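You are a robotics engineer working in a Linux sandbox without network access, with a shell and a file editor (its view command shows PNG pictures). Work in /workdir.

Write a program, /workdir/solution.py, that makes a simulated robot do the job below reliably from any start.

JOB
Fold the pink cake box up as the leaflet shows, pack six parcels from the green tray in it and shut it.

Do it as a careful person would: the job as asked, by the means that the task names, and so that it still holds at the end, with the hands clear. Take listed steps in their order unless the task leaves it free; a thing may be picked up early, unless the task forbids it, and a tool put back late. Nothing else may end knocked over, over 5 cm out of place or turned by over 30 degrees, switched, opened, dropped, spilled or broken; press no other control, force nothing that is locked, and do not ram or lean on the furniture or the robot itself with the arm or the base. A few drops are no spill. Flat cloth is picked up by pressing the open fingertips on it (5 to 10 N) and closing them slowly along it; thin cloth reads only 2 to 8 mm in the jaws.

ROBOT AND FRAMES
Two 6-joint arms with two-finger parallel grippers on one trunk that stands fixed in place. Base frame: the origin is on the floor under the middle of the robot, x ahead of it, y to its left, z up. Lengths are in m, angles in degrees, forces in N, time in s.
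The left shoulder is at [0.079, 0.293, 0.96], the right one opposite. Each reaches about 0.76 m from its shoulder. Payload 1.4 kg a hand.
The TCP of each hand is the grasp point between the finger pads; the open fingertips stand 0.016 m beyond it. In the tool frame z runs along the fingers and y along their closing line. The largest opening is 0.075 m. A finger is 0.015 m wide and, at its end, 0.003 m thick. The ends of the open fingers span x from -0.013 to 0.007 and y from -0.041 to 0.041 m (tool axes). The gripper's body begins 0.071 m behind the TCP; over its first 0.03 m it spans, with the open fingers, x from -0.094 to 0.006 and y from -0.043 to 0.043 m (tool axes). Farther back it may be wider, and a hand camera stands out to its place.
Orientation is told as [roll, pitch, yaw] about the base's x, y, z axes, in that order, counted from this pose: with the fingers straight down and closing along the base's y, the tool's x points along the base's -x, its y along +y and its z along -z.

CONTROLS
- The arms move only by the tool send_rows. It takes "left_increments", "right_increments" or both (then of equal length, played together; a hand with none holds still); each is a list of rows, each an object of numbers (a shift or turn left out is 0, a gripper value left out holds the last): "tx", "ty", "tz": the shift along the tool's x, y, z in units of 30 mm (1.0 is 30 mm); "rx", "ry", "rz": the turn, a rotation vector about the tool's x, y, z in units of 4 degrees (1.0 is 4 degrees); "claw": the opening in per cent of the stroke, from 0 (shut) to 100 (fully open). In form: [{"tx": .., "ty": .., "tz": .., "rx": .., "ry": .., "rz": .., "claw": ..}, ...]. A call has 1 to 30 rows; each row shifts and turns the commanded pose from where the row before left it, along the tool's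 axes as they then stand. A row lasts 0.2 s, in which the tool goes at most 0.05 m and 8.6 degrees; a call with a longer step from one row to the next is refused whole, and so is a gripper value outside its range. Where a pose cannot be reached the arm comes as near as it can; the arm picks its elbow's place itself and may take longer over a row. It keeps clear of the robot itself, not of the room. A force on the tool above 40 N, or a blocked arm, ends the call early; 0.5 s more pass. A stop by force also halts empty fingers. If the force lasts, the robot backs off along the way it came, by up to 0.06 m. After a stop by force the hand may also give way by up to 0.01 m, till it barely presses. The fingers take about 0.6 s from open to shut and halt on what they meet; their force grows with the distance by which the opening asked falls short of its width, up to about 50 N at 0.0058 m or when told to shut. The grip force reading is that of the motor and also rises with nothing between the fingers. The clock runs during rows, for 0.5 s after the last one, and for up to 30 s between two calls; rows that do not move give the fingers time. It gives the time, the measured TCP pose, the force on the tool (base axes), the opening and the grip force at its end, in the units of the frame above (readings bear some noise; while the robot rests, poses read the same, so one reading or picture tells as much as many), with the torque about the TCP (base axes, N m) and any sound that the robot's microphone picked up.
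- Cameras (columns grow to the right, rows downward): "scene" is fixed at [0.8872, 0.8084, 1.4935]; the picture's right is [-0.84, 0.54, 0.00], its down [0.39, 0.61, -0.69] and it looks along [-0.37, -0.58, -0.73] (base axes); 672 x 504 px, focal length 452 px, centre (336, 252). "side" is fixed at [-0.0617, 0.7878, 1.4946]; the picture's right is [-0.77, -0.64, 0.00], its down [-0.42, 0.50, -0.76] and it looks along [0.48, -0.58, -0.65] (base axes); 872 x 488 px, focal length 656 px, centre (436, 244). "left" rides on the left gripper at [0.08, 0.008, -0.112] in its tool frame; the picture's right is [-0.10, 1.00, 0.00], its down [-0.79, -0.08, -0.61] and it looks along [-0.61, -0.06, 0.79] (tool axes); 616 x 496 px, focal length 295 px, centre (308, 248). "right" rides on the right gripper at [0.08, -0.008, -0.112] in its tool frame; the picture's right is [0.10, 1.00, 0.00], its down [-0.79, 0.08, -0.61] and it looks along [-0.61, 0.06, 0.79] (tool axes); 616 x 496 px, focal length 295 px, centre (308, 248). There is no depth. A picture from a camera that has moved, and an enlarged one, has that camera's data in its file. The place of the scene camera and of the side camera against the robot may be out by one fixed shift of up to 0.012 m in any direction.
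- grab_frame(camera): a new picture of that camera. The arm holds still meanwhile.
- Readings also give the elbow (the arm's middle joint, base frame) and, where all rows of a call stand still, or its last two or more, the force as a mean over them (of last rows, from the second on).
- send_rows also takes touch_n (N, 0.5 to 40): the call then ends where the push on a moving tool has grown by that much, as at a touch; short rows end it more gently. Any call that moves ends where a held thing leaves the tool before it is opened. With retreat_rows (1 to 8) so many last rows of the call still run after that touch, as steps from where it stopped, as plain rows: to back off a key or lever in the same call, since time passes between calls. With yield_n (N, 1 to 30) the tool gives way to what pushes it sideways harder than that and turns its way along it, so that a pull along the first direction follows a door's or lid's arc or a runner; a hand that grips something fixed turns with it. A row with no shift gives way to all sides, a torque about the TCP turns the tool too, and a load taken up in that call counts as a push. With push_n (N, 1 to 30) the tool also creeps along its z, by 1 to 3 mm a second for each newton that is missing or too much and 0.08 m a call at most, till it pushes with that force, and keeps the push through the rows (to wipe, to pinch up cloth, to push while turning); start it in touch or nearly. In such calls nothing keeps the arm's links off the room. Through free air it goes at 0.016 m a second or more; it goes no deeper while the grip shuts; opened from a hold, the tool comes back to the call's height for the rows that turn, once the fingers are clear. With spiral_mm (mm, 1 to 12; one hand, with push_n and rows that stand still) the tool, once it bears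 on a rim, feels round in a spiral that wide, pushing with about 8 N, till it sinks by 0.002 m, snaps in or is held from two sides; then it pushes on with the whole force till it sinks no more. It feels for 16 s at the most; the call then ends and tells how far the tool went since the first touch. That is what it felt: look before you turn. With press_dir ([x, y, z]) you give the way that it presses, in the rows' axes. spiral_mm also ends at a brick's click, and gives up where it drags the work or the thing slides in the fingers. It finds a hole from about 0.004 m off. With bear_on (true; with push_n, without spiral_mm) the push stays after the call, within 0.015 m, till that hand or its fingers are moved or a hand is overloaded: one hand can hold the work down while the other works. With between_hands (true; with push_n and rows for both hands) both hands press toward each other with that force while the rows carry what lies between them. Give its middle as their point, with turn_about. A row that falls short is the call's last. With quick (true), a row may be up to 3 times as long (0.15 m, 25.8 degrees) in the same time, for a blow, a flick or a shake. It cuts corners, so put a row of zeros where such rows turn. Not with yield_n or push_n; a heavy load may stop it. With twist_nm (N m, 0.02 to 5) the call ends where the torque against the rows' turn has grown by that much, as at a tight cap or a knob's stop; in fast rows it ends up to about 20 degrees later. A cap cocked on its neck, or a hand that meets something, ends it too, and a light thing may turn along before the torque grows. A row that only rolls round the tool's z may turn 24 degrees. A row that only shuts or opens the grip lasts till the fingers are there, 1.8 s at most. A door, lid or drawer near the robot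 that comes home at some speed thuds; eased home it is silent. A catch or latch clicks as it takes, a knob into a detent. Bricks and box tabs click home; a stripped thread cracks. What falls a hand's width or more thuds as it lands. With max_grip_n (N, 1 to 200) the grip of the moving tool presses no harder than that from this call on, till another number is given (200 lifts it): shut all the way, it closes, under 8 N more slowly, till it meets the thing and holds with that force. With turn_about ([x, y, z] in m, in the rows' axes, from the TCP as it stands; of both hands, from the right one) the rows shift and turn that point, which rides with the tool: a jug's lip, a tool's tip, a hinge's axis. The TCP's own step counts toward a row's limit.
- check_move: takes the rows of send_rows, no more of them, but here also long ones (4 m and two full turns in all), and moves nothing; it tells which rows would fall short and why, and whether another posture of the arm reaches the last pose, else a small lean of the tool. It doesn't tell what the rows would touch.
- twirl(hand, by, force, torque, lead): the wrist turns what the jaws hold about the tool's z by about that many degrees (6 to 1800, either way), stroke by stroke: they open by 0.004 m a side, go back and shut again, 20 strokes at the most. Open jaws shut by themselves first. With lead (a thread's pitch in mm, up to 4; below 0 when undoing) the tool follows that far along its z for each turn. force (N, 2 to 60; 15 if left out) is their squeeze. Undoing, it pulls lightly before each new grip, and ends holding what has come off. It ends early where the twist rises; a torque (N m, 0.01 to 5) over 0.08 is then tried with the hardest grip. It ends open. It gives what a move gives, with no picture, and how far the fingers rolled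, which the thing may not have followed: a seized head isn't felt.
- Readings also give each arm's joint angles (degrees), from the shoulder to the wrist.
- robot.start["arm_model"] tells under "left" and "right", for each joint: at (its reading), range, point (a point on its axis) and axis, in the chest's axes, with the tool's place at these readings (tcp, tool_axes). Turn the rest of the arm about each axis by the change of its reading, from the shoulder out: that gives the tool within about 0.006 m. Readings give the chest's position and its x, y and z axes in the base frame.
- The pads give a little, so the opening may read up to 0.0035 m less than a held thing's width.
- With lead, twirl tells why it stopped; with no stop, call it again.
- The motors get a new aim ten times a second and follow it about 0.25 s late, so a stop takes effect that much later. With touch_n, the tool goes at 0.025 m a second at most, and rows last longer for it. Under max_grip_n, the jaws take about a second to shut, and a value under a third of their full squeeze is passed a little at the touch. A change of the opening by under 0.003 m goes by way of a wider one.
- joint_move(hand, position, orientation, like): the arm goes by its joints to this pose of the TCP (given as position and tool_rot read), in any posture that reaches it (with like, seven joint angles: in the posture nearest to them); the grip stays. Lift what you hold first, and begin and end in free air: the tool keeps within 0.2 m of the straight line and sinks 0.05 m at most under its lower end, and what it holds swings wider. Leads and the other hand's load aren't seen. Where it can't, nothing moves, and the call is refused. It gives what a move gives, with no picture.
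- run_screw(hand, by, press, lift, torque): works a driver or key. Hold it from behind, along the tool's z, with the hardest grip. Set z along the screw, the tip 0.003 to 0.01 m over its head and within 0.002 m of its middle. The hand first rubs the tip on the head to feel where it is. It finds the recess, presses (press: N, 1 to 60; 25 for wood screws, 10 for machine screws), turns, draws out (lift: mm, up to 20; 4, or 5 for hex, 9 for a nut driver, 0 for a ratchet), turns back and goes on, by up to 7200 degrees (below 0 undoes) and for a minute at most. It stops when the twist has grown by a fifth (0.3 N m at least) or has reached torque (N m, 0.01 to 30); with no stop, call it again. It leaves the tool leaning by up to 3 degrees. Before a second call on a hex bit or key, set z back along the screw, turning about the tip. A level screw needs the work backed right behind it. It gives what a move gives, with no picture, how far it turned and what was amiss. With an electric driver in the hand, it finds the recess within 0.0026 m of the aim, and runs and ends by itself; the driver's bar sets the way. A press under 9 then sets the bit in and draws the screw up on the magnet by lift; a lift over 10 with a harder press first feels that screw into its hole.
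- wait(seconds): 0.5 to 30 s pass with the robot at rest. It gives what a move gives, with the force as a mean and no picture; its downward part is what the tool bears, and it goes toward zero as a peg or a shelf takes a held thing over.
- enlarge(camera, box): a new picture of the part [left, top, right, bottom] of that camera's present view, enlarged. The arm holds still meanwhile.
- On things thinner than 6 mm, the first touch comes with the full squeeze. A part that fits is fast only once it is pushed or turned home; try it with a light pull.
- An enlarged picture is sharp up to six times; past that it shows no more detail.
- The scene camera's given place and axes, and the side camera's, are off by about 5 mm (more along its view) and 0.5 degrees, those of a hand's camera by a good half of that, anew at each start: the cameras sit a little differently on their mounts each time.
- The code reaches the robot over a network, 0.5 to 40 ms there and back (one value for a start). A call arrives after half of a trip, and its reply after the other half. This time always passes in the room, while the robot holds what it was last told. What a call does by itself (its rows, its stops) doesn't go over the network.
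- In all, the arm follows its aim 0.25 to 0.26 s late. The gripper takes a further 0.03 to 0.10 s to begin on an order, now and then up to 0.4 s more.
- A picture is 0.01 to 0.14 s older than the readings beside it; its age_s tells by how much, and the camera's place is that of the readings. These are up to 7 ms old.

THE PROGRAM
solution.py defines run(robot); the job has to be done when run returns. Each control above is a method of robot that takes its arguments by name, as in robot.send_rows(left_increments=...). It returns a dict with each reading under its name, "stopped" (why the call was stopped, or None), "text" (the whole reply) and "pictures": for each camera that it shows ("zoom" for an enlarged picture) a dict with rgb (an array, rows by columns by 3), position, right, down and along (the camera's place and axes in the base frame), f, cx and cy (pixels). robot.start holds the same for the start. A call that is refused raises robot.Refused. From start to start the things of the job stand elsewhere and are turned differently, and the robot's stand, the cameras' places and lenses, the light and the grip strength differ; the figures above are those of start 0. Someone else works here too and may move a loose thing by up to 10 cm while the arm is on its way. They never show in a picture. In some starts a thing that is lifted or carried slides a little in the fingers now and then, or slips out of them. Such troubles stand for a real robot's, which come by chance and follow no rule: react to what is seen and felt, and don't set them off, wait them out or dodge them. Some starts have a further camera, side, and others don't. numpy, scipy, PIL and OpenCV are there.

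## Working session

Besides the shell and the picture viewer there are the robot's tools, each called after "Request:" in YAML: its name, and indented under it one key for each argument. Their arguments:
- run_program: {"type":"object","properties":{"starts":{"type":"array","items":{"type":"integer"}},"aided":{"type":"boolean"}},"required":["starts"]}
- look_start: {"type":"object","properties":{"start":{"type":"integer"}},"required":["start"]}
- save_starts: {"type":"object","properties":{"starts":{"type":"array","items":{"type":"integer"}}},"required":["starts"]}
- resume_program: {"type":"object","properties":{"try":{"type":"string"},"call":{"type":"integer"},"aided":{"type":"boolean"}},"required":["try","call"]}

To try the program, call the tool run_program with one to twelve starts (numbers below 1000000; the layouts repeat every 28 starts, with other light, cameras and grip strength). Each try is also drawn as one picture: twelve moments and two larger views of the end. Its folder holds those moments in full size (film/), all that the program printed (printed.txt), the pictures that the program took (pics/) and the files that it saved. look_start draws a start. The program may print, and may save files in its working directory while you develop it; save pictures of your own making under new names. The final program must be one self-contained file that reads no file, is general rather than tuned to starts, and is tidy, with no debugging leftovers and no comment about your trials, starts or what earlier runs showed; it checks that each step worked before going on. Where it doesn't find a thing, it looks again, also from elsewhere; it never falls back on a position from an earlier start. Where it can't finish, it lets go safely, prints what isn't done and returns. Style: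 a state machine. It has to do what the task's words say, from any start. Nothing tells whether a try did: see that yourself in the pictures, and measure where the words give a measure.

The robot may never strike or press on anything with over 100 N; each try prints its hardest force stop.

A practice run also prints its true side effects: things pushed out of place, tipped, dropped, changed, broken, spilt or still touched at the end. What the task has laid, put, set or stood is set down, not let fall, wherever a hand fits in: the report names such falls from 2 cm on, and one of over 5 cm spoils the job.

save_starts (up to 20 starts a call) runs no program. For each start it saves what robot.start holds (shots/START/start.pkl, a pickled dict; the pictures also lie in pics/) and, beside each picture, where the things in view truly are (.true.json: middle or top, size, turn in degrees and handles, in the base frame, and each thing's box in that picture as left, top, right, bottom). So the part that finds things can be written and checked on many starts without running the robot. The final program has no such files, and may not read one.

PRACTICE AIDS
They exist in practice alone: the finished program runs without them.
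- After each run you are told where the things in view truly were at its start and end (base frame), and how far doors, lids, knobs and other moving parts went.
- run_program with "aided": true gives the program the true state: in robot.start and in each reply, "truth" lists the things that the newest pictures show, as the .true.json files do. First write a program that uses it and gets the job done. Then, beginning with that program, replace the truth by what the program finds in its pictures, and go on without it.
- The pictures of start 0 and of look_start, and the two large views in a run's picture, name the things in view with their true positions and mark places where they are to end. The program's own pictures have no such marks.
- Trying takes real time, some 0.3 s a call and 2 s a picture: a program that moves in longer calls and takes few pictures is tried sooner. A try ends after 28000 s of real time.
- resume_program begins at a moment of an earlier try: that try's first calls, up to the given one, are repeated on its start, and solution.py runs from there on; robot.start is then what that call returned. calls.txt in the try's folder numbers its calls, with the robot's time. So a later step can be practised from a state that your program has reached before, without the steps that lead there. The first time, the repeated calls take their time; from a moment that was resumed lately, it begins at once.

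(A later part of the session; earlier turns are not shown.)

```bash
        self.slack = slack.min() if np.ptp(self.joints, axis=0).max() < 2.5 else -1
        self.worth = min(self.slack, 20) - 0.3 * abs(pitch)

    def locate(self):
        section = self.section
        section.locate()
        self.poses = [section.pose(tip, tilt, opening) for tip, tilt, opening, _, _ in self.steps]
        self.pushes = [(force[0] * section.out + force[1] * UP, section.inner_tip(opening * (1 - 2 * share)))
                       for _, _, opening, force, share in self.steps]

''')
cut(FO,'    def run(self, mover, part):','def strokes(','''    def begin(self, mover, look):
        """Go to the first step, and suit the steps to what a look from there shows."""
        mover.travel(self.hand, self.poses[0], self.openings[0])
        if look:
            look(self.hand)
        self.locate()
        mover.settle(self.hand, self.poses[0], 0.0012, 2)

    def run(self, mover, *marks):
        """Go through the steps from the first mark to the last, with a pause at each."""
        for part in map(slice, marks, marks[1:]):
            mover.follow(self.hand, self.poses[part], self.openings[part], self.pushes[part])


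''')
cut(FO,'def plan_lift(',None,'''def plan_lift(world):
    for lift in strokes(world, 'right', [lifting_steps()], (0, -0.02, 0.02), range(-40, 41, 8))[:4]:
        if anchor := floor_pin(world, lift):
            return lift, anchor
    raise Trouble('the front cannot be lifted where the box lies')


def plan_roll(world, steps):
    """How the right hand rolls the front over, how the left one takes over from it, and where it first pins the floor."""
    rolls = strokes(world, 'right', [steps(tilt) for tilt in (-32, -42)], (0.068, -0.068), range(-24, 37, 12))
    combs = strokes(world, 'left', [combing_steps(tilt) for tilt in (14, 26)], (-0.06, -0.04, 0.04, 0.06), range(-24, 37, 12))
    pairs = [(roll.worth + comb.worth - 1000 * max(0.02 - room, 0), roll, comb)
             for roll in rolls for holding in [roll.swept(slice(-1, None))] for comb in combs
             if roll.section.offset * comb.section.offset < 0 and (room := comb.room(slice(0, 6, 2), holding)) > 0]
    for _, roll, comb in sorted(pairs, key=lambda pair: -pair[0])[:4]:
        if anchor := floor_pin(world, roll):
            return roll, comb, anchor
    raise Trouble('the front cannot be rolled where the box lies')


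def lift_front(mover):
    world = mover.world
    lift, anchor = plan_lift(world)
    pin(mover, 'left', anchor, 20)
    lift.begin(mover, mover.confirm)
    world.loosen('front', 0, 80)
    world.expect('rim', world.angles['rim'] + 3, 5)
    world.expect('inner', world.angles['inner'], 5)
    lift.run(mover, 0, 5, 9, 14, 20, 34, None)
    unpin(mover, 'left')
    mover.look('right')


def roll_front(mover, steps):
    """Bring the front up and its inner wall over. Returns the left hand's stroke, which ends holding the two together."""
    world = mover.world
    roll, comb, anchor = plan_roll(world, steps)
    pin(mover, 'left', anchor, 22)
    roll.begin(mover, mover.confirm)
    roll.run(mover, 1, -10, -6, -3, None)
    for hinge, angle in (('front', 90), ('rim', 90), ('inner', 15)):
        world.expect(hinge, angle, 8)
    unpin(mover, 'left')
    comb.begin(mover, mover.glance)
    comb.run(mover, 1, 6)
    tip, tilt, opening = roll.steps[-1][:3]
    mover.follow('right', [roll.section.pose(tip + mm(*shift), tilt, opening) for shift in ((2, 8), (10, 25), (30, 45), (60, 65), (95, 80))])
    comb.run(mover, 6, 10, 13, 16, 18, None)
    mover.follow('left', comb.poses[-1:] * 3, 0.0087)
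    section, (tcp, tool) = comb.section, mover.arms['left'].pose
    world.move_box(section.origin, ((tcp + tool @ mm(0, 0, 6) - section.origin) @ section.out + 0.0033) * section.out,
                   np.degrees(angle_about(UP, section.out, section.flip * tool[:, 1])))
    for hinge, angle in (('front', 90), ('rim', 84), ('inner', 96)):
        world.expect(hinge, angle, 3)
    return comb


def press_rim(mover, comb, latched):
    """Press on the rim, and work the jaws that hold the walls together, till the tabs are home."""
    world = mover.world
    offsets = -np.sign(comb.section.offset) * np.array([0.068, 0.05])
    presses = strokes(world, 'right', [pressing_steps(tilt) for tilt in (-45, -55)], offsets, range(-24, 37, 12))
    if not presses:
        return
    press = max(presses, key=lambda stroke: 1000 * min(stroke.room(other=world.arms['left'].blocks()), 0.015) + stroke.worth)
    press.begin(mover, None)
    press.run(mover, 1, 4, 5, 6, 7)
    for step, opening in ((7, 0.0087), (7, 0.0035), (7, 0.0092), (8, 0.005), (8, 0.0097), (5, 0.0035), (7, 0.0105)):
        if not latched():
            press.run(mover, step, step + 1)
            mover.follow('left', comb.poses[-1:] * 5, opening)
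    mover.follow('right', press.poses[3::-1])


def release_front(mover, section):
    """Open wide before rising, so that a wall that is not fast cannot lift the box."""
    steps = ((-14, 20, 34), (-22, 22, 50), (-30, 24, 66), (-34, 26, 74), (-34, 26, 74), (-34, 45, 74), (-34, 65, 74), (-34, 90, 74))
    mover.follow('left', [section.pose(mm(out, up), 0, opening / 1000) for out, up, opening in steps],
                 [step[2] / 1000 for step in steps], max_grip_n=200)


# ---------------------------------------------------------------- shifting the box on the table
def tray_gap(world, lie):
    """How far the box would be from the tray if it lay so."""
    place, axes, half = world.blocks['tray']
    corners = world.outline()
    points = np.vstack([corners + share * (np.roll(corners, 1, 0) - corners) for share in (0, 0.25, 0.5, 0.75)])
    points = (points - world.box_place) @ about(UP, lie[2] - world.box_lie[2]).T + np.r_[lie[:2], 0]
    return gap_to_block(((points - place) @ axes)[:, :2], -half[:2], half[:2]).min()


def clear_of_tray(world, lie, gap):
    """This lie of the box, or one so far to the left of it as leaves this gap to the tray."""
    lies = [lie + [0, shift, 0] for shift in np.arange(0, 0.2, 0.005)]
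    return next((lie for lie in lies if tray_gap(world, lie) > gap), lies[-1])


def route(world, goal):
    """The lies through which the box goes to a goal without touching the tray."""
    start = world.box_lie
    least = min(tray_gap(world, start) - 0.003, 0.02)
    for detour in (0, 0.03, 0.06, 0.1):
        marks, lies = [start, start + [0, detour, 0], goal + [0, detour, 0], goal], [start]
        for a, b in zip(marks, marks[1:]):
            count = int(np.ceil(max(np.linalg.norm((b - a)[:2]) / 0.008, abs(b - a)[2] / 2)))
            lies += list(np.linspace(a, b, count + 1)[1:])
        if all(tray_gap(world, lie) > least for lie in lies[::2]):
            break
    return lies


def drag_blank(mover, goal):
    """Press on the flat blank and draw it along; it lags behind the fingertips, and cannot be turned so."""
    world, arm = mover.world, mover.arms['left']
    shifts = np.array([1.2 * (lie - world.box_lie) * [1, 1, 0] for lie in route(world, goal)])
    point = np.r_[world.in_room(mm(0, 20, 0))[:2], TABLE + CARD]
    motions = [(0.5 * cost, point + 0.004 * UP + shifts[[0, len(shifts) // 2, -1]] - tool @ lowest_tip(tool), [tool] * 3)
               for cost, tool in stances()]
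    motion = handiest(world, 'left', motions, 0, 0)
    if motion is None:
        raise Trouble('the blank is out of reach')
    tcp, tool = pin(mover, 'left', (motion[1][0] - 0.004 * UP, motion[2][0]), 6)
    start = arm.pose[0]
    mover.follow('left', [(tcp + shift, tool) for shift in shifts[1:]], None,
                 [(3 * unit(step) - 6 * UP, lowest_tip(tool)) for step in np.diff(shifts, axis=0)])
    world.move_box(start, 0.85 * (arm.pose[0] - start) * [1, 1, 0], 0)
    mover.pins.clear()
    mover.follow('left', [raised(arm.pose, height) for height in (0, 0, 0.01, 0.04, 0.08, 0.11, 0.11)])
    mover.look('left', 0.05)


def slide_box(mover, goal):
    """Pinch the near wall, and take the box by it to a lie."""
    world, arm, lies = mover.world, mover.arms['left'], route(mover.world, goal)
    motions = []
    for offset, pitch, flip in product((0, 0.035, -0.035), (0, 12, -12, 24, -24), (1, -1)):
        grip = Section(world, 'near', 'left', offset, pitch, flip).pose([-CARD / 2, 0.026], 0, CARD)
        poses = [carried_along(grip, lies[0], lies[k]) for k in (0, len(lies) // 2, -1)]
        motions.append((0.4 * abs(pitch) + 100 * abs(offset), *map(np.array, zip(*poses))))
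    motion = handiest(world, 'left', motions, CARD, 0, ignore=list(PANELS))
    if motion is None:
        raise Trouble('the near wall is out of reach')
    grip = motion[1][0], motion[2][0]
    mover.travel('left', raised(grip, 0.04), 0.026)
    grip, = mover.confirm('left', grip)
    lies = route(world, goal)
    mover.settle('left', raised(grip, 0.035), 0.002, 2)
    mover.follow('left', [raised(grip, height) for height in (0.022, 0.01, 0, 0)])
    mover.grip('left', 0.)
    start = arm.pose
    mover.follow('left', [carried_along(raised(grip, 0.002), lies[0], lie) for lie in lies + lies[-1:] * 2])
    end = arm.pose
    world.move_box(start[0], (end[0] - start[0]) * [1, 1, 0], np.degrees(angle_about(UP, start[1][:, 1], end[1][:, 1])))
    mover.follow('left', [raised(end, height) for height in (0, 0, 0, 0.01, 0.03, 0.06, 0.08)], 0.024)
    mover.look('left')
''')

# ---- lid
cut(L,'def plan_tuck_lift',None,'''def lid_block(world, back, lid):
    fold, shift = world.frames({'back': back, 'lid': lid})['lid']
    return shift + fold @ mm(0, 217, 20), fold, mm(92, 81, 22)


def plan_tuck_lift(world):
    """The grip on the tuck with which to lift the lid off the table, and the angle that it gets to."""
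    start = world.angles['back']
    for end in (46, 40, 35):
        motions = [(0.2 * abs(grip[1]), *map(np.array, zip(*(tuck_grip(world, angle, start, *grip) for angle in (start, end / 2, end)))), grip)
                   for grip in product((0, -35), range(-10, 41, 10), (1, -1))]
        motions = [motion for motion in motions
                   if world.room_for('left', motion[1][:1], motion[2][:1], 0.02, ['tuck'], other=[]) > 0]
        if motions and (motion := handiest(world, 'left', motions, 0.004, 0, ignore=carried_by(['back']), other=[])):
            return motion[3], end
    raise Trouble('the tuck is out of reach')


def pin_floor(mover, swept):
    """The right hand holds the floor down, clear of the rising lid and of these blocks."""
    spots = [mm(x, y, 0) for y in (0, -25) for x in (0, -40, 40)]
    anchor = plan_pin(mover.world, 'right', spots, swept + [lid_block(mover.world, 92, 14)])
    if anchor is None:
        raise Trouble('the right hand cannot hold the floor down')
    pin(mover, 'right', anchor, 14)


def lift_lid(mover):
    """Pinch the tuck, give it its last fold, and bend the back wall up by it till a finger fits under the lid."""
    world, arm, start = mover.world, mover.arms['left'], mover.world.angles['back']
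    grip, end = plan_tuck_lift(world)
    pin_floor(mover, [block for angle in (start, end / 2, end)
                      for block in arm.blocks(arm.reach(*tuck_grip(world, angle, start, *grip))[0], 0.03)])
    mover.travel('left', backed(tuck_grip(world, start, start, *grip), 0.04), 0.04)
    mover.confirm('left')
    rest = 0.6 * (end - 12)
    way = [tuck_grip(world, angle, start, *grip) for angle in np.linspace(start, end, 14)]
    back = [tuck_grip(world, angle, rest, *grip) for angle in np.linspace(end, rest, 9)]
    folding = [tuck_grip(world, start, start, *grip, tuck) for tuck in np.linspace(TUCK, TUCK_FOLD, 7)]
    world.expect('tuck', TUCK, 5)
    world.expect('lid', 3, 2)
    world.loosen('back', 0, 40)
    mover.settle('left', backed(way[0], 0.035), 0.0015, 2)
    mover.follow('left', [backed(way[0], distance) for distance in (0.022, 0.01, 0, 0)])
    mover.follow('left', way[:1] * 3 + folding + folding[-1:] * 15, 0.)
    mover.follow('left', folding[::-1])
    mover.follow('left', way + way[-1:] * 16)
    mover.follow('left', back + back[-1:])
    mover.follow('left', back[-1:] * 3 + [backed(back[-1], distance) for distance in (0.01, 0.03, 0.05, 0.07)], 0.024)
    mover.look('left')


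def behind_lid(world, back, lid, inset, gap=0.0045):
    """The point off the lid's outer face, so far in from its end."""
    fold, shift = world.frames({'back': back, 'lid': lid})['lid']
    return fold @ [0, 0.298 - inset, -gap] + shift


def raising_points(world):
    """The way of a fingertip that comes in under the end of the lid and pushes the back wall upright."""
    rest = min(world.angles['back'] + 0.77 * world.angles['lid'], 50)
    low = max(rest - 11, 3.5)
    points = [behind_lid(world, angle, 0, inset) for angle, inset in ((rest, -0.05), (low, -0.03), (low, -0.005), (low, 0.012))]
    return points + [behind_lid(world, angle, np.clip(0.5 * (angle - rest), 0, LID_FLEX), np.interp(angle, [rest, 90], [0.018, 0.03]))
                     for angle in np.linspace(low, 91, int((91 - low) / 4.5) + 1)[1:]]


def shutting_point(world, lid):
    """From there on the fingertip slides toward the middle of the lid, which leaves room for the other hand."""
    return behind_lid(world, 90, lid, np.interp(lid, [12, 30, 60], [0.03, 0.04, 0.095]))


def tip_at(point, tool):
    return point - tool @ TIP, tool


def plan_push(world, points):
    """The handiest tool axes with which the shut fingers, coming from behind the lid, pass through these points."""
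    lean = -32 * world.box_axes[:2, 1] + 12 * unit(world.box_place - world.arms['left'].points[0])[:2]
    points = np.array(points)[np.linspace(0, len(points) - 1, 7).round().astype(int)]
    motions = [(0.4 * cost, points - tool @ TIP, [tool] * len(points)) for cost, tool in stances(lean, (0, 10, 20))]
    motion = handiest(world, 'left', motions, 0, 0.003, ignore=list(PANELS))
    if motion is None:
        raise Trouble('the lid is out of reach')
    return motion[2][0]


def raise_back(mover):
    """Push the lid from behind till the back wall stands, and hold it there for the crease to set."""
    world = mover.world
    if 'right' not in mover.pins:
        pin_floor(mover, [])
    points = raising_points(world)
    tool = plan_push(world, points)
    poses = [tip_at(point, tool) for point in points]
    mover.travel('left', poses[0], 0.)
    world.expect('lid', 3, 3)
    world.loosen('back', 10, 70)
    mover.follow('left', poses[1:])
    mover.rest(8)
    mover.follow('left', poses[:8:-1])
    unpin(mover, 'right')
    mover.park('right')


def plan_stop(world, other):
    """The tool axes with which the shut fingers of the right hand keep the box from sliding, and guide the tuck."""
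    points = world.in_room([mm(0, -93, 30), mm(0, -125, 60), tuck_point(64, 35), tuck_point(64, 96), tuck_point(80, 96)])
    lean = 40 * world.box_axes[:2, 1] + 10 * unit(world.box_place - world.arms['right'].points[0])[:2]
    motions = [(0.3 * cost, [points[0] - tool @ TIP], [tool]) for cost, tool in stances(lean, (0, 10, 20))
               if world.arms['right'].reach(points - tool @ TIP, np.array([tool] * len(points)))[1].min() > 4]
    motion = motions and handiest(world, 'right', motions, 0, 0.002, other=other)
    if not motion:
        raise Trouble('the front of the box is out of reach')
    return motion[2][0]


def tuck_frame(lid, tuck):
    return panel_frames({'back': 88, 'lid': lid + 2, 'tuck': tuck})['tuck']


def tuck_point(lid, tuck):
    """Where in the box's frame a fingertip bears on the outside of the tuck."""
    fold, shift = tuck_frame(lid, tuck)
    return fold @ [0, 0.298 + np.interp(lid, [64, 80], [0.03, 0.024]), -0.0035] + shift


def shut_lid(mover):
    """The left hand pushes the lid over and down; the right one backs the box at first, then guides the tuck in."""
    world, arm = mover.world, mover.arms['left']
    left = plan_push(world, raising_points(world) + [shutting_point(world, lid) for lid in range(18, 91, 6)])
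    swept = [block for lid in (18, 40, 60, 90) for block in arm.blocks(arm.reach(*tip_at(shutting_point(world, lid), left))[0], 0)]
    right = plan_stop(world, swept + [lid_block(world, 90, lid) for lid in (30, 45, 60)])

    def on_lid(*angles):
        return [tip_at(shutting_point(world, lid), left) for lid in angles]

    def ahead(*places):
        return [tip_at(world.in_room(mm(0, *place)), right) for place in places]

    def on_tuck(lids, tucks):
        pairs = list(np.broadcast(lids, tucks))
        return mover.way_through('right', [tip_at(world.in_room(tuck_point(*pair)), right) for pair in pairs],
                                 [(np.interp(pair[1], [55, 62, 96], [0, 1, 3]) * world.box_axes @ tuck_frame(*pair)[0][:, 2], TIP)
                                  for pair in pairs])

    mover.travel('left', tip_at(raising_points(world)[0], left), 0.)
    mover.travel('right', *ahead((-115, 60)), 0.)
    mover.confirm('right')
    mover.follow('right', ahead((-113, 45), (-110, 32), (-103, 30), (-97, 30), (-93, 30), (-93, 30)))
    mover.settle('right', *ahead((-93, 30)), 0.002, 2)
    world.move_box(world.box_place, -0.004 * world.box_axes[:, 1], 0)
    mover.follow('left', [tip_at(point, left) for point in raising_points(world)[1:]])
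    mover.follow('left', on_lid(18, 24, 30, 35))
    mover.follow('left', on_lid(40, 45, 50, 55))
    mover.follow('right', ahead((-105, 35), (-125, 50), (-128, 75), (-120, 100)))
    mover.follow('left', on_lid(60, 64, 64), None, [(-2 * UP, TIP)])
    for tucks in ((35, 45, 55, 62), (70, 78), (85, 92), (96, 96)):
        mover.play({'right': on_tuck(64, tucks)})
    for lids in ((66, 68, 70), (72, 74, 76), (78, 80, 80)):
        mover.play({'left': mover.way_through('left', on_lid(*lids), [(-3 * UP, TIP)]), 'right': on_tuck(lids, 96)})
    mover.follow('right', ahead((-85, 62), (-100, 66), (-120, 75), (-145, 90)))
    mover.follow('left', on_lid(82, 84, 86, 88, 90, 90), None, [(-6 * UP, TIP)])
    mover.follow('left', on_lid(90) * 3, None, [(-9 * UP, TIP)])
    mover.rest(10)
    height = arm.pose[0][2] - on_lid(90)[0][0][2]
    mover.follow('left', [raised(on_lid(90)[0], height) for height in (0, 0.005, 0.01, 0.02, 0.04, 0.07, 0.1, 0.13)])
    return height < 0.006
''')

# ---- parcels
cut(P,'PADS =',None,'''PADS = mm(0, 0, 9)
SPOTS = [mm(x, y, 0) for y in (41, -30) for x in (52, -52, 0)]
RELAY = mm(0, -150, 0)
# How a hand has a parcel: its pitch, how far off the parcel's middle, and whether the jaws span its length.
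Hold = namedtuple('Hold', 'hand pitch shift lengthwise')
Parcel = namedtuple('Parcel', 'place yaw')


def parcel_block(parcel):
    return parcel.place, about(UP, parcel.yaw), PARCEL / 2


def handiest_hold(world, parcel, hold, leeway):
    """The cost and the pose of the best way to have a parcel so, with the jaws open by a leeway; or None."""
    yaw, motions = parcel.yaw + 90 * hold.lengthwise, []
    for heading, roll in product((yaw, yaw + 180), (0, 10, -10, 20, -20)):
        tool = about(UP, heading) @ about([1, 0, 0], roll) @ about([0, 1, 0], -hold.pitch) @ FINGERS_DOWN
        tcp = parcel.place + np.r_[-hold.shift * ray(heading), 0.0015 + 0.02 * abs(ray(roll)[1])] - tool @ PADS
        motions.append((0.6 * abs(roll), [tcp, tcp + 0.07 * UP], [tool] * 2))
    motion = handiest(world, hold.hand, motions, jaws_for(hold, leeway), 0.004, other=[])
    if motion is None:
        return None
    slack = world.arms[hold.hand].reach(np.array(motion[1]), np.array(motion[2]))[1].min()
    return motion[0] + max(15 - slack, 0) + 0.1 * abs(hold.pitch), (motion[1][0], motion[2][0])


def jaws_for(hold, leeway):
    return min(PARCEL[0 if hold.lengthwise else 1] + leeway, STROKE)


def plan_put(world, goal, hold, pivot=24):
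    """The cost and the pose with which a held parcel is best set down, pivoting a little in the jaws; or None."""
    puts = [(put[0] + 0.5 * abs(change), put[1]) for change in range(-pivot, pivot + 1, 12)
            if (put := handiest_hold(world, goal, hold._replace(pitch=hold.pitch + change), 0.008))]
    return min(puts, key=lambda put: put[0], default=None)


def plan_hold(world, hand, parcel, goal_for, pivot):
    """The hold with which a hand can best take a parcel to its goal, or None."""
    for shift, lengthwise in ((0, False), (0.018, False), (0, True)):
        holds = [(take[0] + put[0], hold) for pitch in range(-24, 49, 12) for hold in [Hold(hand, pitch, shift, lengthwise)]
                 if (take := handiest_hold(world, parcel, hold, 0.02)) and (put := plan_put(world, goal_for(hold), hold, pivot))]
        if holds:
            return min(holds, key=lambda option: option[0])[1]
    return None


def parcel_near(view, place, within):
    """The parcel that a picture shows nearest to a place, or None."""
    found = [Parcel(np.r_[at[:2], place[2]], yaw) for at, yaw, _ in find_parcels(view, place, within)]
    return min((parcel for parcel in found if np.linalg.norm(parcel.place - place) < within),
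               key=lambda parcel: np.linalg.norm(parcel.place - place), default=None)


def take_parcel(mover, parcel, hold):
    """Look at a parcel from above it, grip it and lift it."""
    hand = hold.hand
    mover.travel(hand, raised(handiest_hold(mover.world, parcel, hold, 0.02)[1], 0.055), jaws_for(hold, 0.022))
    mover.rest()
    parcel = parcel_near(mover.view(hand), parcel.place, 0.025)
    take = parcel and handiest_hold(mover.world, parcel, hold, 0.02)
    if not take:
        raise Trouble('a parcel is not where it was')
    mover.line(hand, [raised(take[1], 0.033)])
    mover.settle(hand, raised(take[1], 0.03), 0.0015, 2)
    mover.follow(hand, [raised(take[1], height) for height in (0.018, 0.008, 0, 0)])
    mover.grip(hand, 0., max_grip_n=20)
    if not has_parcel(mover, hand) or mover.follow(hand, [raised(take[1], height) for height in (0.005, 0.02, 0.04, 0.065)], carrying=True):
        raise Trouble('a parcel was missed or slipped')


def has_parcel(mover, hand):
    return mover.arms[hand].opening > 0.012 and mover.squeeze(hand) > 4


def put_parcel(mover, goal, hold):
    hand, put = hold.hand, plan_put(mover.world, goal, hold)
    if put is None:
        raise Trouble('there is no room to set the parcel down')
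    mover.travel(hand, raised(put[1], 0.065))
    pose, = mover.confirm(hand, put[1])
    if not has_parcel(mover, hand) or mover.follow(hand, [raised(pose, height) for height in (0.05, 0.035, 0.028, 0.028)], carrying=True):
        raise Trouble('a parcel slipped')
    mover.settle(hand, raised(pose, 0.028), 0.0015, 2)
    if not has_parcel(mover, hand):
        raise Trouble('a parcel slipped')
    mover.follow(hand, [raised(pose, height) for height in (0.017, 0.008, 0.001, -0.002, -0.002)], carrying=True)
    mover.grip(hand, mover.arms[hand].opening + 0.0105, max_grip_n=200)
    mover.follow(hand, [raised(pose, height) for height in (0.005, 0.02, 0.04, 0.065)])
''')
sub(F,"pitch, PARCEL_LEVEL)\n    red, green","pitch, middle[2])\n    red, green")
E
cat > src/9z_job.py <<'E'


# ---------------------------------------------------------------- the job
PATIENCE = 6
EARS = ['near front ear', 'far front ear', 'far back ear', 'near back ear']
VIEWPOINTS = {'left': [mm(-90, 40, 280), mm(-110, 0, 210), mm(-40, 130, 210), mm(-40, -40, 190)],
              'right': [mm(-60, -170, 270), mm(-90, -130, 210), mm(0, -190, 200), mm(-40, -100, 190)]}
# What is left to do when a state does not get through.
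STEPS = {'survey': 'find the box', 'calibrate': 'find the box', 'near_side': 'fold the side walls', 'far_side': 'fold the side walls',
         'ears': 'fold the ears in', 'front': 'fold the front wall', 'latch': 'lock the inner wall', 'lid_flaps': 'fold the lid\'s flaps',
         'back': 'fold the back wall', 'count': 'pack the parcels', 'take': 'pack the parcels', 'put': 'pack the parcels',
         'shut': 'shut the lid'}


class Job:
    """The state machine: each state is a method that does a step, checks it and names the next state."""

    def __init__(self, robot):
        self.world = World(robot.start)
        self.mover = Mover(robot, self.world)
        self.state, self.interrupted, self.setbacks = 'survey', None, Counter()
        self.working_x = self.tray = self.hold = None
        self.rolled = False
        self.waiting, self.packed = [], {}

    def step(self):
        try:
            self.state = getattr(self, self.state)()
        except (Trouble, self.mover.robot.Refused) as trouble:
            if self.state != 'recover':
                self.interrupted = self.state
            self.setbacks[self.interrupted] += 1
            self.state = 'recover' if self.setbacks[self.interrupted] <= PATIENCE else 'give_up'
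            print(f'Trying to {STEPS[self.interrupted]}: {trouble}')

    # -------- finding things
    def survey(self):
        """Find the blank, the tray and the table's edge roughly; at a second try, from other places."""
        world, mover, tries = self.world, self.mover, sum(self.setbacks.values())
        views = {camera: View(world, camera, picture) for camera, picture in mover.robot.start['pictures'].items()}
        if tries:
            for hand, y in (('left', 0.2), ('right', -0.2)):
                table = level_grid((0.3, y - 0.2), (0.65, y + 0.25), 0.1, TABLE).reshape(-1, 3)
                views[hand] = mover.peer(hand, np.array([0.3, y * (0.8 + 0.3 * (tries % 3)), TABLE + 0.36]), table)
            views['scene'] = mover.view('scene')
        own = [views[camera] for camera in ('scene', 'left', 'right')]
        (place, yaw, blank_match), (*self.tray, tray_match) = find_blank(own), find_tray(own)
        if min(blank_match, tray_match) < 0.5:
            raise Trouble('the blank or the tray is not to be seen')
        world.box_lie = *place[:2], yaw
        world.box_may_move(0.015, 4)
        world.study(views['scene'], 0, WIDE_REACHES)
        edge = find_table_edge([view for view in views.values() if view.arm is None], place)
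        self.working_x = max(0.4, place[0] - 0.05 if edge is None else edge + 0.09)
        self.mark_tray()
        free = max(world.outline()[:, 0].max(), self.tray[0][0] + 0.15, 0.59) + 0.02
        leaning = about([0, 1, 0], 27)
        world.blocks['beyond'] = np.array([free, 0, TABLE]) + leaning @ [0.3, 0, 0], leaning, np.array([0.3, 1, 0.5])
        return 'calibrate'

    def mark_tray(self):
        place, yaw = self.tray
        self.world.blocks['tray'] = np.r_[place[:2], TABLE], about(UP, yaw), np.r_[TRAY[:2] / 2, 0.023]

    def calibrate(self):
        """Pictures of the flat blank in unlike postures tell how each arm differs from its readings."""
        world, mover = self.world, self.mover
        for hand, eyes in VIEWPOINTS.items():
            mover.park(OTHER[hand])
            tools, good = [], 0
            for eye in eyes:
                view = mover.peer(hand, world.box_place + eye, world.in_room(EDGE_PLACE[::8]), tools, STROKE)
                tools.append(mover.aim(hand)[1])
                if good < 2:
                    world.fit_fingertips(view)
                good += world.study(view, 0, WIDE_REACHES, max(7 - 4 * good, 0))
            if good < 3:
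                raise Trouble(f'the {hand} hand does not see the blank well')
        self.see_tray()
        mover.park('right')
        return 'near_side'

    def see_tray(self):
        view = self.peer_at('right', self.tray[0], 0.13)
        *tray, match = find_tray([view])
        if match > 0.6:
            self.tray = tray
        self.mark_tray()

    def peer_at(self, hand, middle, reach, unlike=()):
        """A picture of the table's top about a point."""
        targets = level_grid(middle[:2] - reach, middle[:2] + 1.1 * reach, reach / 2, TABLE).reshape(-1, 3)
        eye = np.r_[middle[:2] - 0.04 * unit((middle - self.world.arms[hand].points[0])[:2]), TABLE + 0.17 + reach]
        return self.mover.peer(hand, eye, targets, unlike)

    def find_box(self):
        world, tools = self.world, []
        for height in (0.3, 0.36, 0.42):
            view = self.mover.peer('left', world.in_room([-0.08, 0.04, height]), world.outline(), tools)
            tools.append(self.mover.aim('left')[1])
            if world.study(view) or world.study(view, 0.12):
                return
        raise Trouble('the box is not to be found')

    # -------- folding
    def square_up(self):
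        """Bring the box to where both arms work on it best; after a setback, to a slightly different place."""
        world, setbacks = self.world, self.setbacks[self.state]
        goal = np.array([self.working_x, 0.22 + 0.4 * (self.working_x - 0.4), -7])
        goal = clear_of_tray(world, goal + (setbacks > 1) * np.array([0, 0.015, 6 * (-1) ** setbacks]), 0.04)
        if lies_apart(world.box_lie, goal, *((0.012, 4) if setbacks > 1 else (0.02, 6))):
            self.mover.park('right')
            slide_box(self.mover, goal)

    def near_side(self):
        world = self.world
        for _ in range(4):
            _, y, yaw = world.box_lie
            goal = clear_of_tray(world, np.array([self.working_x, np.clip(y, 0.2, 0.3), yaw]), 0.02)
            if lies_apart(world.box_lie, goal, 0.025, 5):
                drag_blank(self.mover, goal)
        fold_flap(self.mover, 'near', 91, 87)
        return 'far_side'

    def far_side(self):
        self.square_up()
        fold_flap(self.mover, 'far', 91, 87)
        return 'ears'

    def ears(self):
        for ear in EARS * 3:
            if self.world.angles[ear] < 72:
                self.square_up()
                turn_ear(self.mover, ear)
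        if min(self.world.angles[ear] for ear in EARS) < 72:
            raise Trouble('an ear does not stay in')
        for ear in EARS:
            self.world.expect(ear, self.world.angles[ear], 2)
        return 'front'

    def front(self):
        """Raise the edge of the inner wall, and lift the whole front by it."""
        world, mover = self.world, self.mover
        if world.angles['front'] < 22:
            self.square_up()
            fold_flap(mover, 'inner', 40, 8)
            lift_front(mover)
        if world.angles['front'] < 22:
            raise Trouble('the front does not stay up')
        return 'latch'

    def latch(self):
        world, mover = self.world, self.mover
        clicks = mover.clicks + 2
        if self.setbacks['latch']:
            self.square_up()
        comb = roll_front(mover, propping_steps if self.rolled else rolling_steps)
        self.rolled = True
        if mover.clicks < clicks:
            press_rim(mover, comb, lambda: mover.clicks >= clicks)
        mover.park('right')
        release_front(mover, comb.section)
        if mover.clicks < clicks:
            world.loosen('front', 30, 94)
        mover.look('left')
        if world.angles['front'] < 84 and mover.clicks < clicks:
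            world.expect('rim', 50, 12)
            world.expect('inner', 50, 15)
            raise Trouble('the tabs are not in their slots')
        world.expect('front', 90, 1)
        return 'lid_flaps'

    def lid_flaps(self):
        for hinge, rest, least in (('near wing', 94, 88), ('far wing', 94, 88), ('tuck', 64, 45)):
            self.square_up()
            fold_flap(self.mover, hinge, rest, least)
        return 'back'

    def back(self):
        world, mover = self.world, self.mover
        self.square_up()
        if world.angles['back'] < 10:
            lift_lid(mover)
        if world.angles['back'] < 10:
            raise Trouble('the lid does not stay off the table')
        raise_back(mover)
        self.find_box()
        if world.angles['back'] < 30:
            raise Trouble('the back wall does not stay up')
        world.expect('back', world.angles['back'], 3)
        return 'count'

    # -------- packing
    def level_at(self, place):
        """The height of the middle of a parcel that lies here: in the box, on the tray or on the bare table."""
        on_tray = (np.abs((place - self.tray[0]) @ about(UP, self.tray[1]))[:2] < TRAY[:2] / 2).all()
        return np.r_[place[:2], PARCEL_LEVEL if on_tray or self.in_box(place) else TABLE + PARCEL[2] / 2]

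    def in_box(self, place):
        return (np.abs(self.world.in_box(place)[:2]) < 0.09).all()

    def spot(self, k):
        return Parcel(self.level_at(self.world.in_room(SPOTS[k])), self.world.box_lie[2] + 90)

    def mark_parcels(self, but=None):
        world = self.world
        others = [self.spot(k) for k in self.packed] + [parcel for parcel in self.waiting if parcel is not but]
        world.blocks = {'beyond': world.blocks['beyond'], **dict(enumerate(map(parcel_block, others)))}

    def count(self):
        """Find the six parcels: those that were set down on their spots in the box are packed, the others wait."""
        world, mover, found = self.world, self.mover, []
        places = [('right', self.tray[0], 0.15), ('left', world.in_room(RELAY / 2), 0.15),
                  ('right', (self.tray[0] + world.in_room(RELAY)) / 2, 0.2), ('left', world.box_place, 0.08)]
        if self.packed:
            places.insert(0, places.pop())
        tools = {'left': [], 'right': []}
        for hand, middle, reach in places * 2:
            mover.park(OTHER[hand])
            view = self.peer_at(hand, middle, reach, tools[hand])
            tools[hand].append(mover.aim(hand)[1])
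            found += find_parcels(view, np.r_[middle[:2], PARCEL_LEVEL], reach + 0.06)
            found.sort(key=lambda sighting: -sighting[2])
            found = [one for k, one in enumerate(found) if all(np.linalg.norm(one[0] - other[0]) > 0.028 for other in found[:k])]
            if sum(quality > 0.85 for *_, quality in found) >= len(SPOTS):
                break
        self.waiting = [Parcel(self.level_at(place), yaw) for place, yaw, _ in found[:len(SPOTS)]]
        for k in list(self.packed):
            there = [parcel for parcel in self.waiting if np.linalg.norm(parcel.place - self.spot(k).place) < 0.02]
            self.waiting = [parcel for parcel in self.waiting if not any(parcel is other for other in there)]
            if not there and len(found) >= len(SPOTS):
                del self.packed[k]
        if len(self.packed) == len(SPOTS):
            return 'shut'
        if not self.waiting:
            raise Trouble('a parcel is not to be found')
        return 'take'

    def goal_for(self, hold):
        """Where a hand sets its parcel down: the left one in the box, the right one within the left one's reach."""
        world = self.world
        if hold.hand == 'left':
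            free = [k for k in range(len(SPOTS)) if k not in self.packed]
            return next((self.spot(k) for k in free if plan_put(world, self.spot(k), Hold('left', 0, 0, False), 0)), self.spot(free[0]))
        place = self.level_at(world.in_room(RELAY))
        away = place - world.arms['right'].points[0]
        return Parcel(place, np.degrees(np.arctan2(away[1], away[0])) + 90 * hold.lengthwise)

    def take(self):
        """The left hand takes a parcel that it reaches with ease; else the right one fetches one for it."""
        world = self.world
        self.waiting.sort(key=lambda parcel: np.linalg.norm(parcel.place - world.box_place))
        for (hand, pivot), parcel in product((('left', 12), ('right', 24), ('left', 24)), self.waiting):
            self.mark_parcels(parcel)
            if (hand == 'right' or parcel.place[1] > -0.18) and (hold := plan_hold(world, hand, parcel, self.goal_for, pivot)):
                self.mover.park(OTHER[hand])
                self.waiting = [other for other in self.waiting if other is not parcel]
                take_parcel(self.mover, parcel, hold)
                self.hold = hold
                return 'put'
        raise Trouble('no parcel can be taken')

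    def put(self):
        world, mover, hold = self.world, self.mover, self.hold
        self.mark_parcels()
        goal = self.goal_for(hold)
        put_parcel(mover, goal, hold)
        self.hold = None
        if hold.hand == 'right':
            self.waiting.append(goal)
            return 'take'
        self.packed[min(range(len(SPOTS)), key=lambda k: np.linalg.norm(self.spot(k).place - goal.place))] = True
        return 'take' if self.waiting and len(self.packed) < len(SPOTS) else 'count'

    # -------- shutting, and leaving off
    def shut(self):
        world, mover = self.world, self.mover
        self.mark_tray()
        mover.park('right')
        down = shut_lid(mover)
        mover.park('right')
        world.expect('back', 88, 2)
        world.expect('lid', 92, 3)
        world.expect('tuck', 86, 3)
        view = mover.peer('left', world.in_room(mm(-170, -30, 240)), world.outline())
        if not down:
            world.loosen('back', 30, 90)
            world.loosen('lid', 0, 90)
            raise Trouble('the lid does not go down')
        return 'leave'

    def recover(self):
        """Let go, find the box again and take up the step that was interrupted."""
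        mover = self.mover
        if self.hold and not has_parcel(mover, self.hold.hand):
            self.hold = None
        for hand in ('right', 'left'):
            mover.let_go(hand, bool(self.hold) and self.hold.hand == hand)
        if self.interrupted in ('survey', 'calibrate'):
            return 'survey'
        mover.park('right')
        self.find_box()
        if self.interrupted in ('take', 'put'):
            return 'put' if self.hold else 'count'
        return self.interrupted

    def give_up(self):
        steps = list(dict.fromkeys(STEPS.values()))
        print('Not done:', ', '.join(steps[steps.index(STEPS[self.interrupted]):]))
        if self.hold:
            hand, pose = self.hold.hand, self.mover.aim(self.hold.hand)
            self.mover.play({hand: self.mover.along_lines(hand, [raised(pose, TABLE + 0.015 - pose[0][2])])}, touch_n=12)
        return 'leave'

    def leave(self):
        for hand in ('right', 'left'):
            self.mover.let_go(hand)
            self.mover.park(hand, STROKE)
        return 'done'


def run(robot):
    job = Job(robot)
    while job.state != 'done':
        job.step()
E
python3 - <<'E'
exec(open('/workdir/dev/ed.py').read())
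sub(S,"def study(self, view, distance=0.02, reaches=(8, 5, 5, 3, 3, 3)):","def study(self, view, distance=0.02, reaches=(8, 5, 5, 3, 3, 3), askew=0):")
sub(S,'''        if distance > 0.02:
''','''        if askew:
            self.aim_roughly(view, askew)
        if distance > 0.02:
''')
sub(S,"OTHER = {","WIDE_REACHES = (12, 12, 8, 8, 5, 5, 3, 3, 3)\nOTHER = {")
E
./build.py && wc solution.py
```

```text
  2301  14374 116300 solution.py
```

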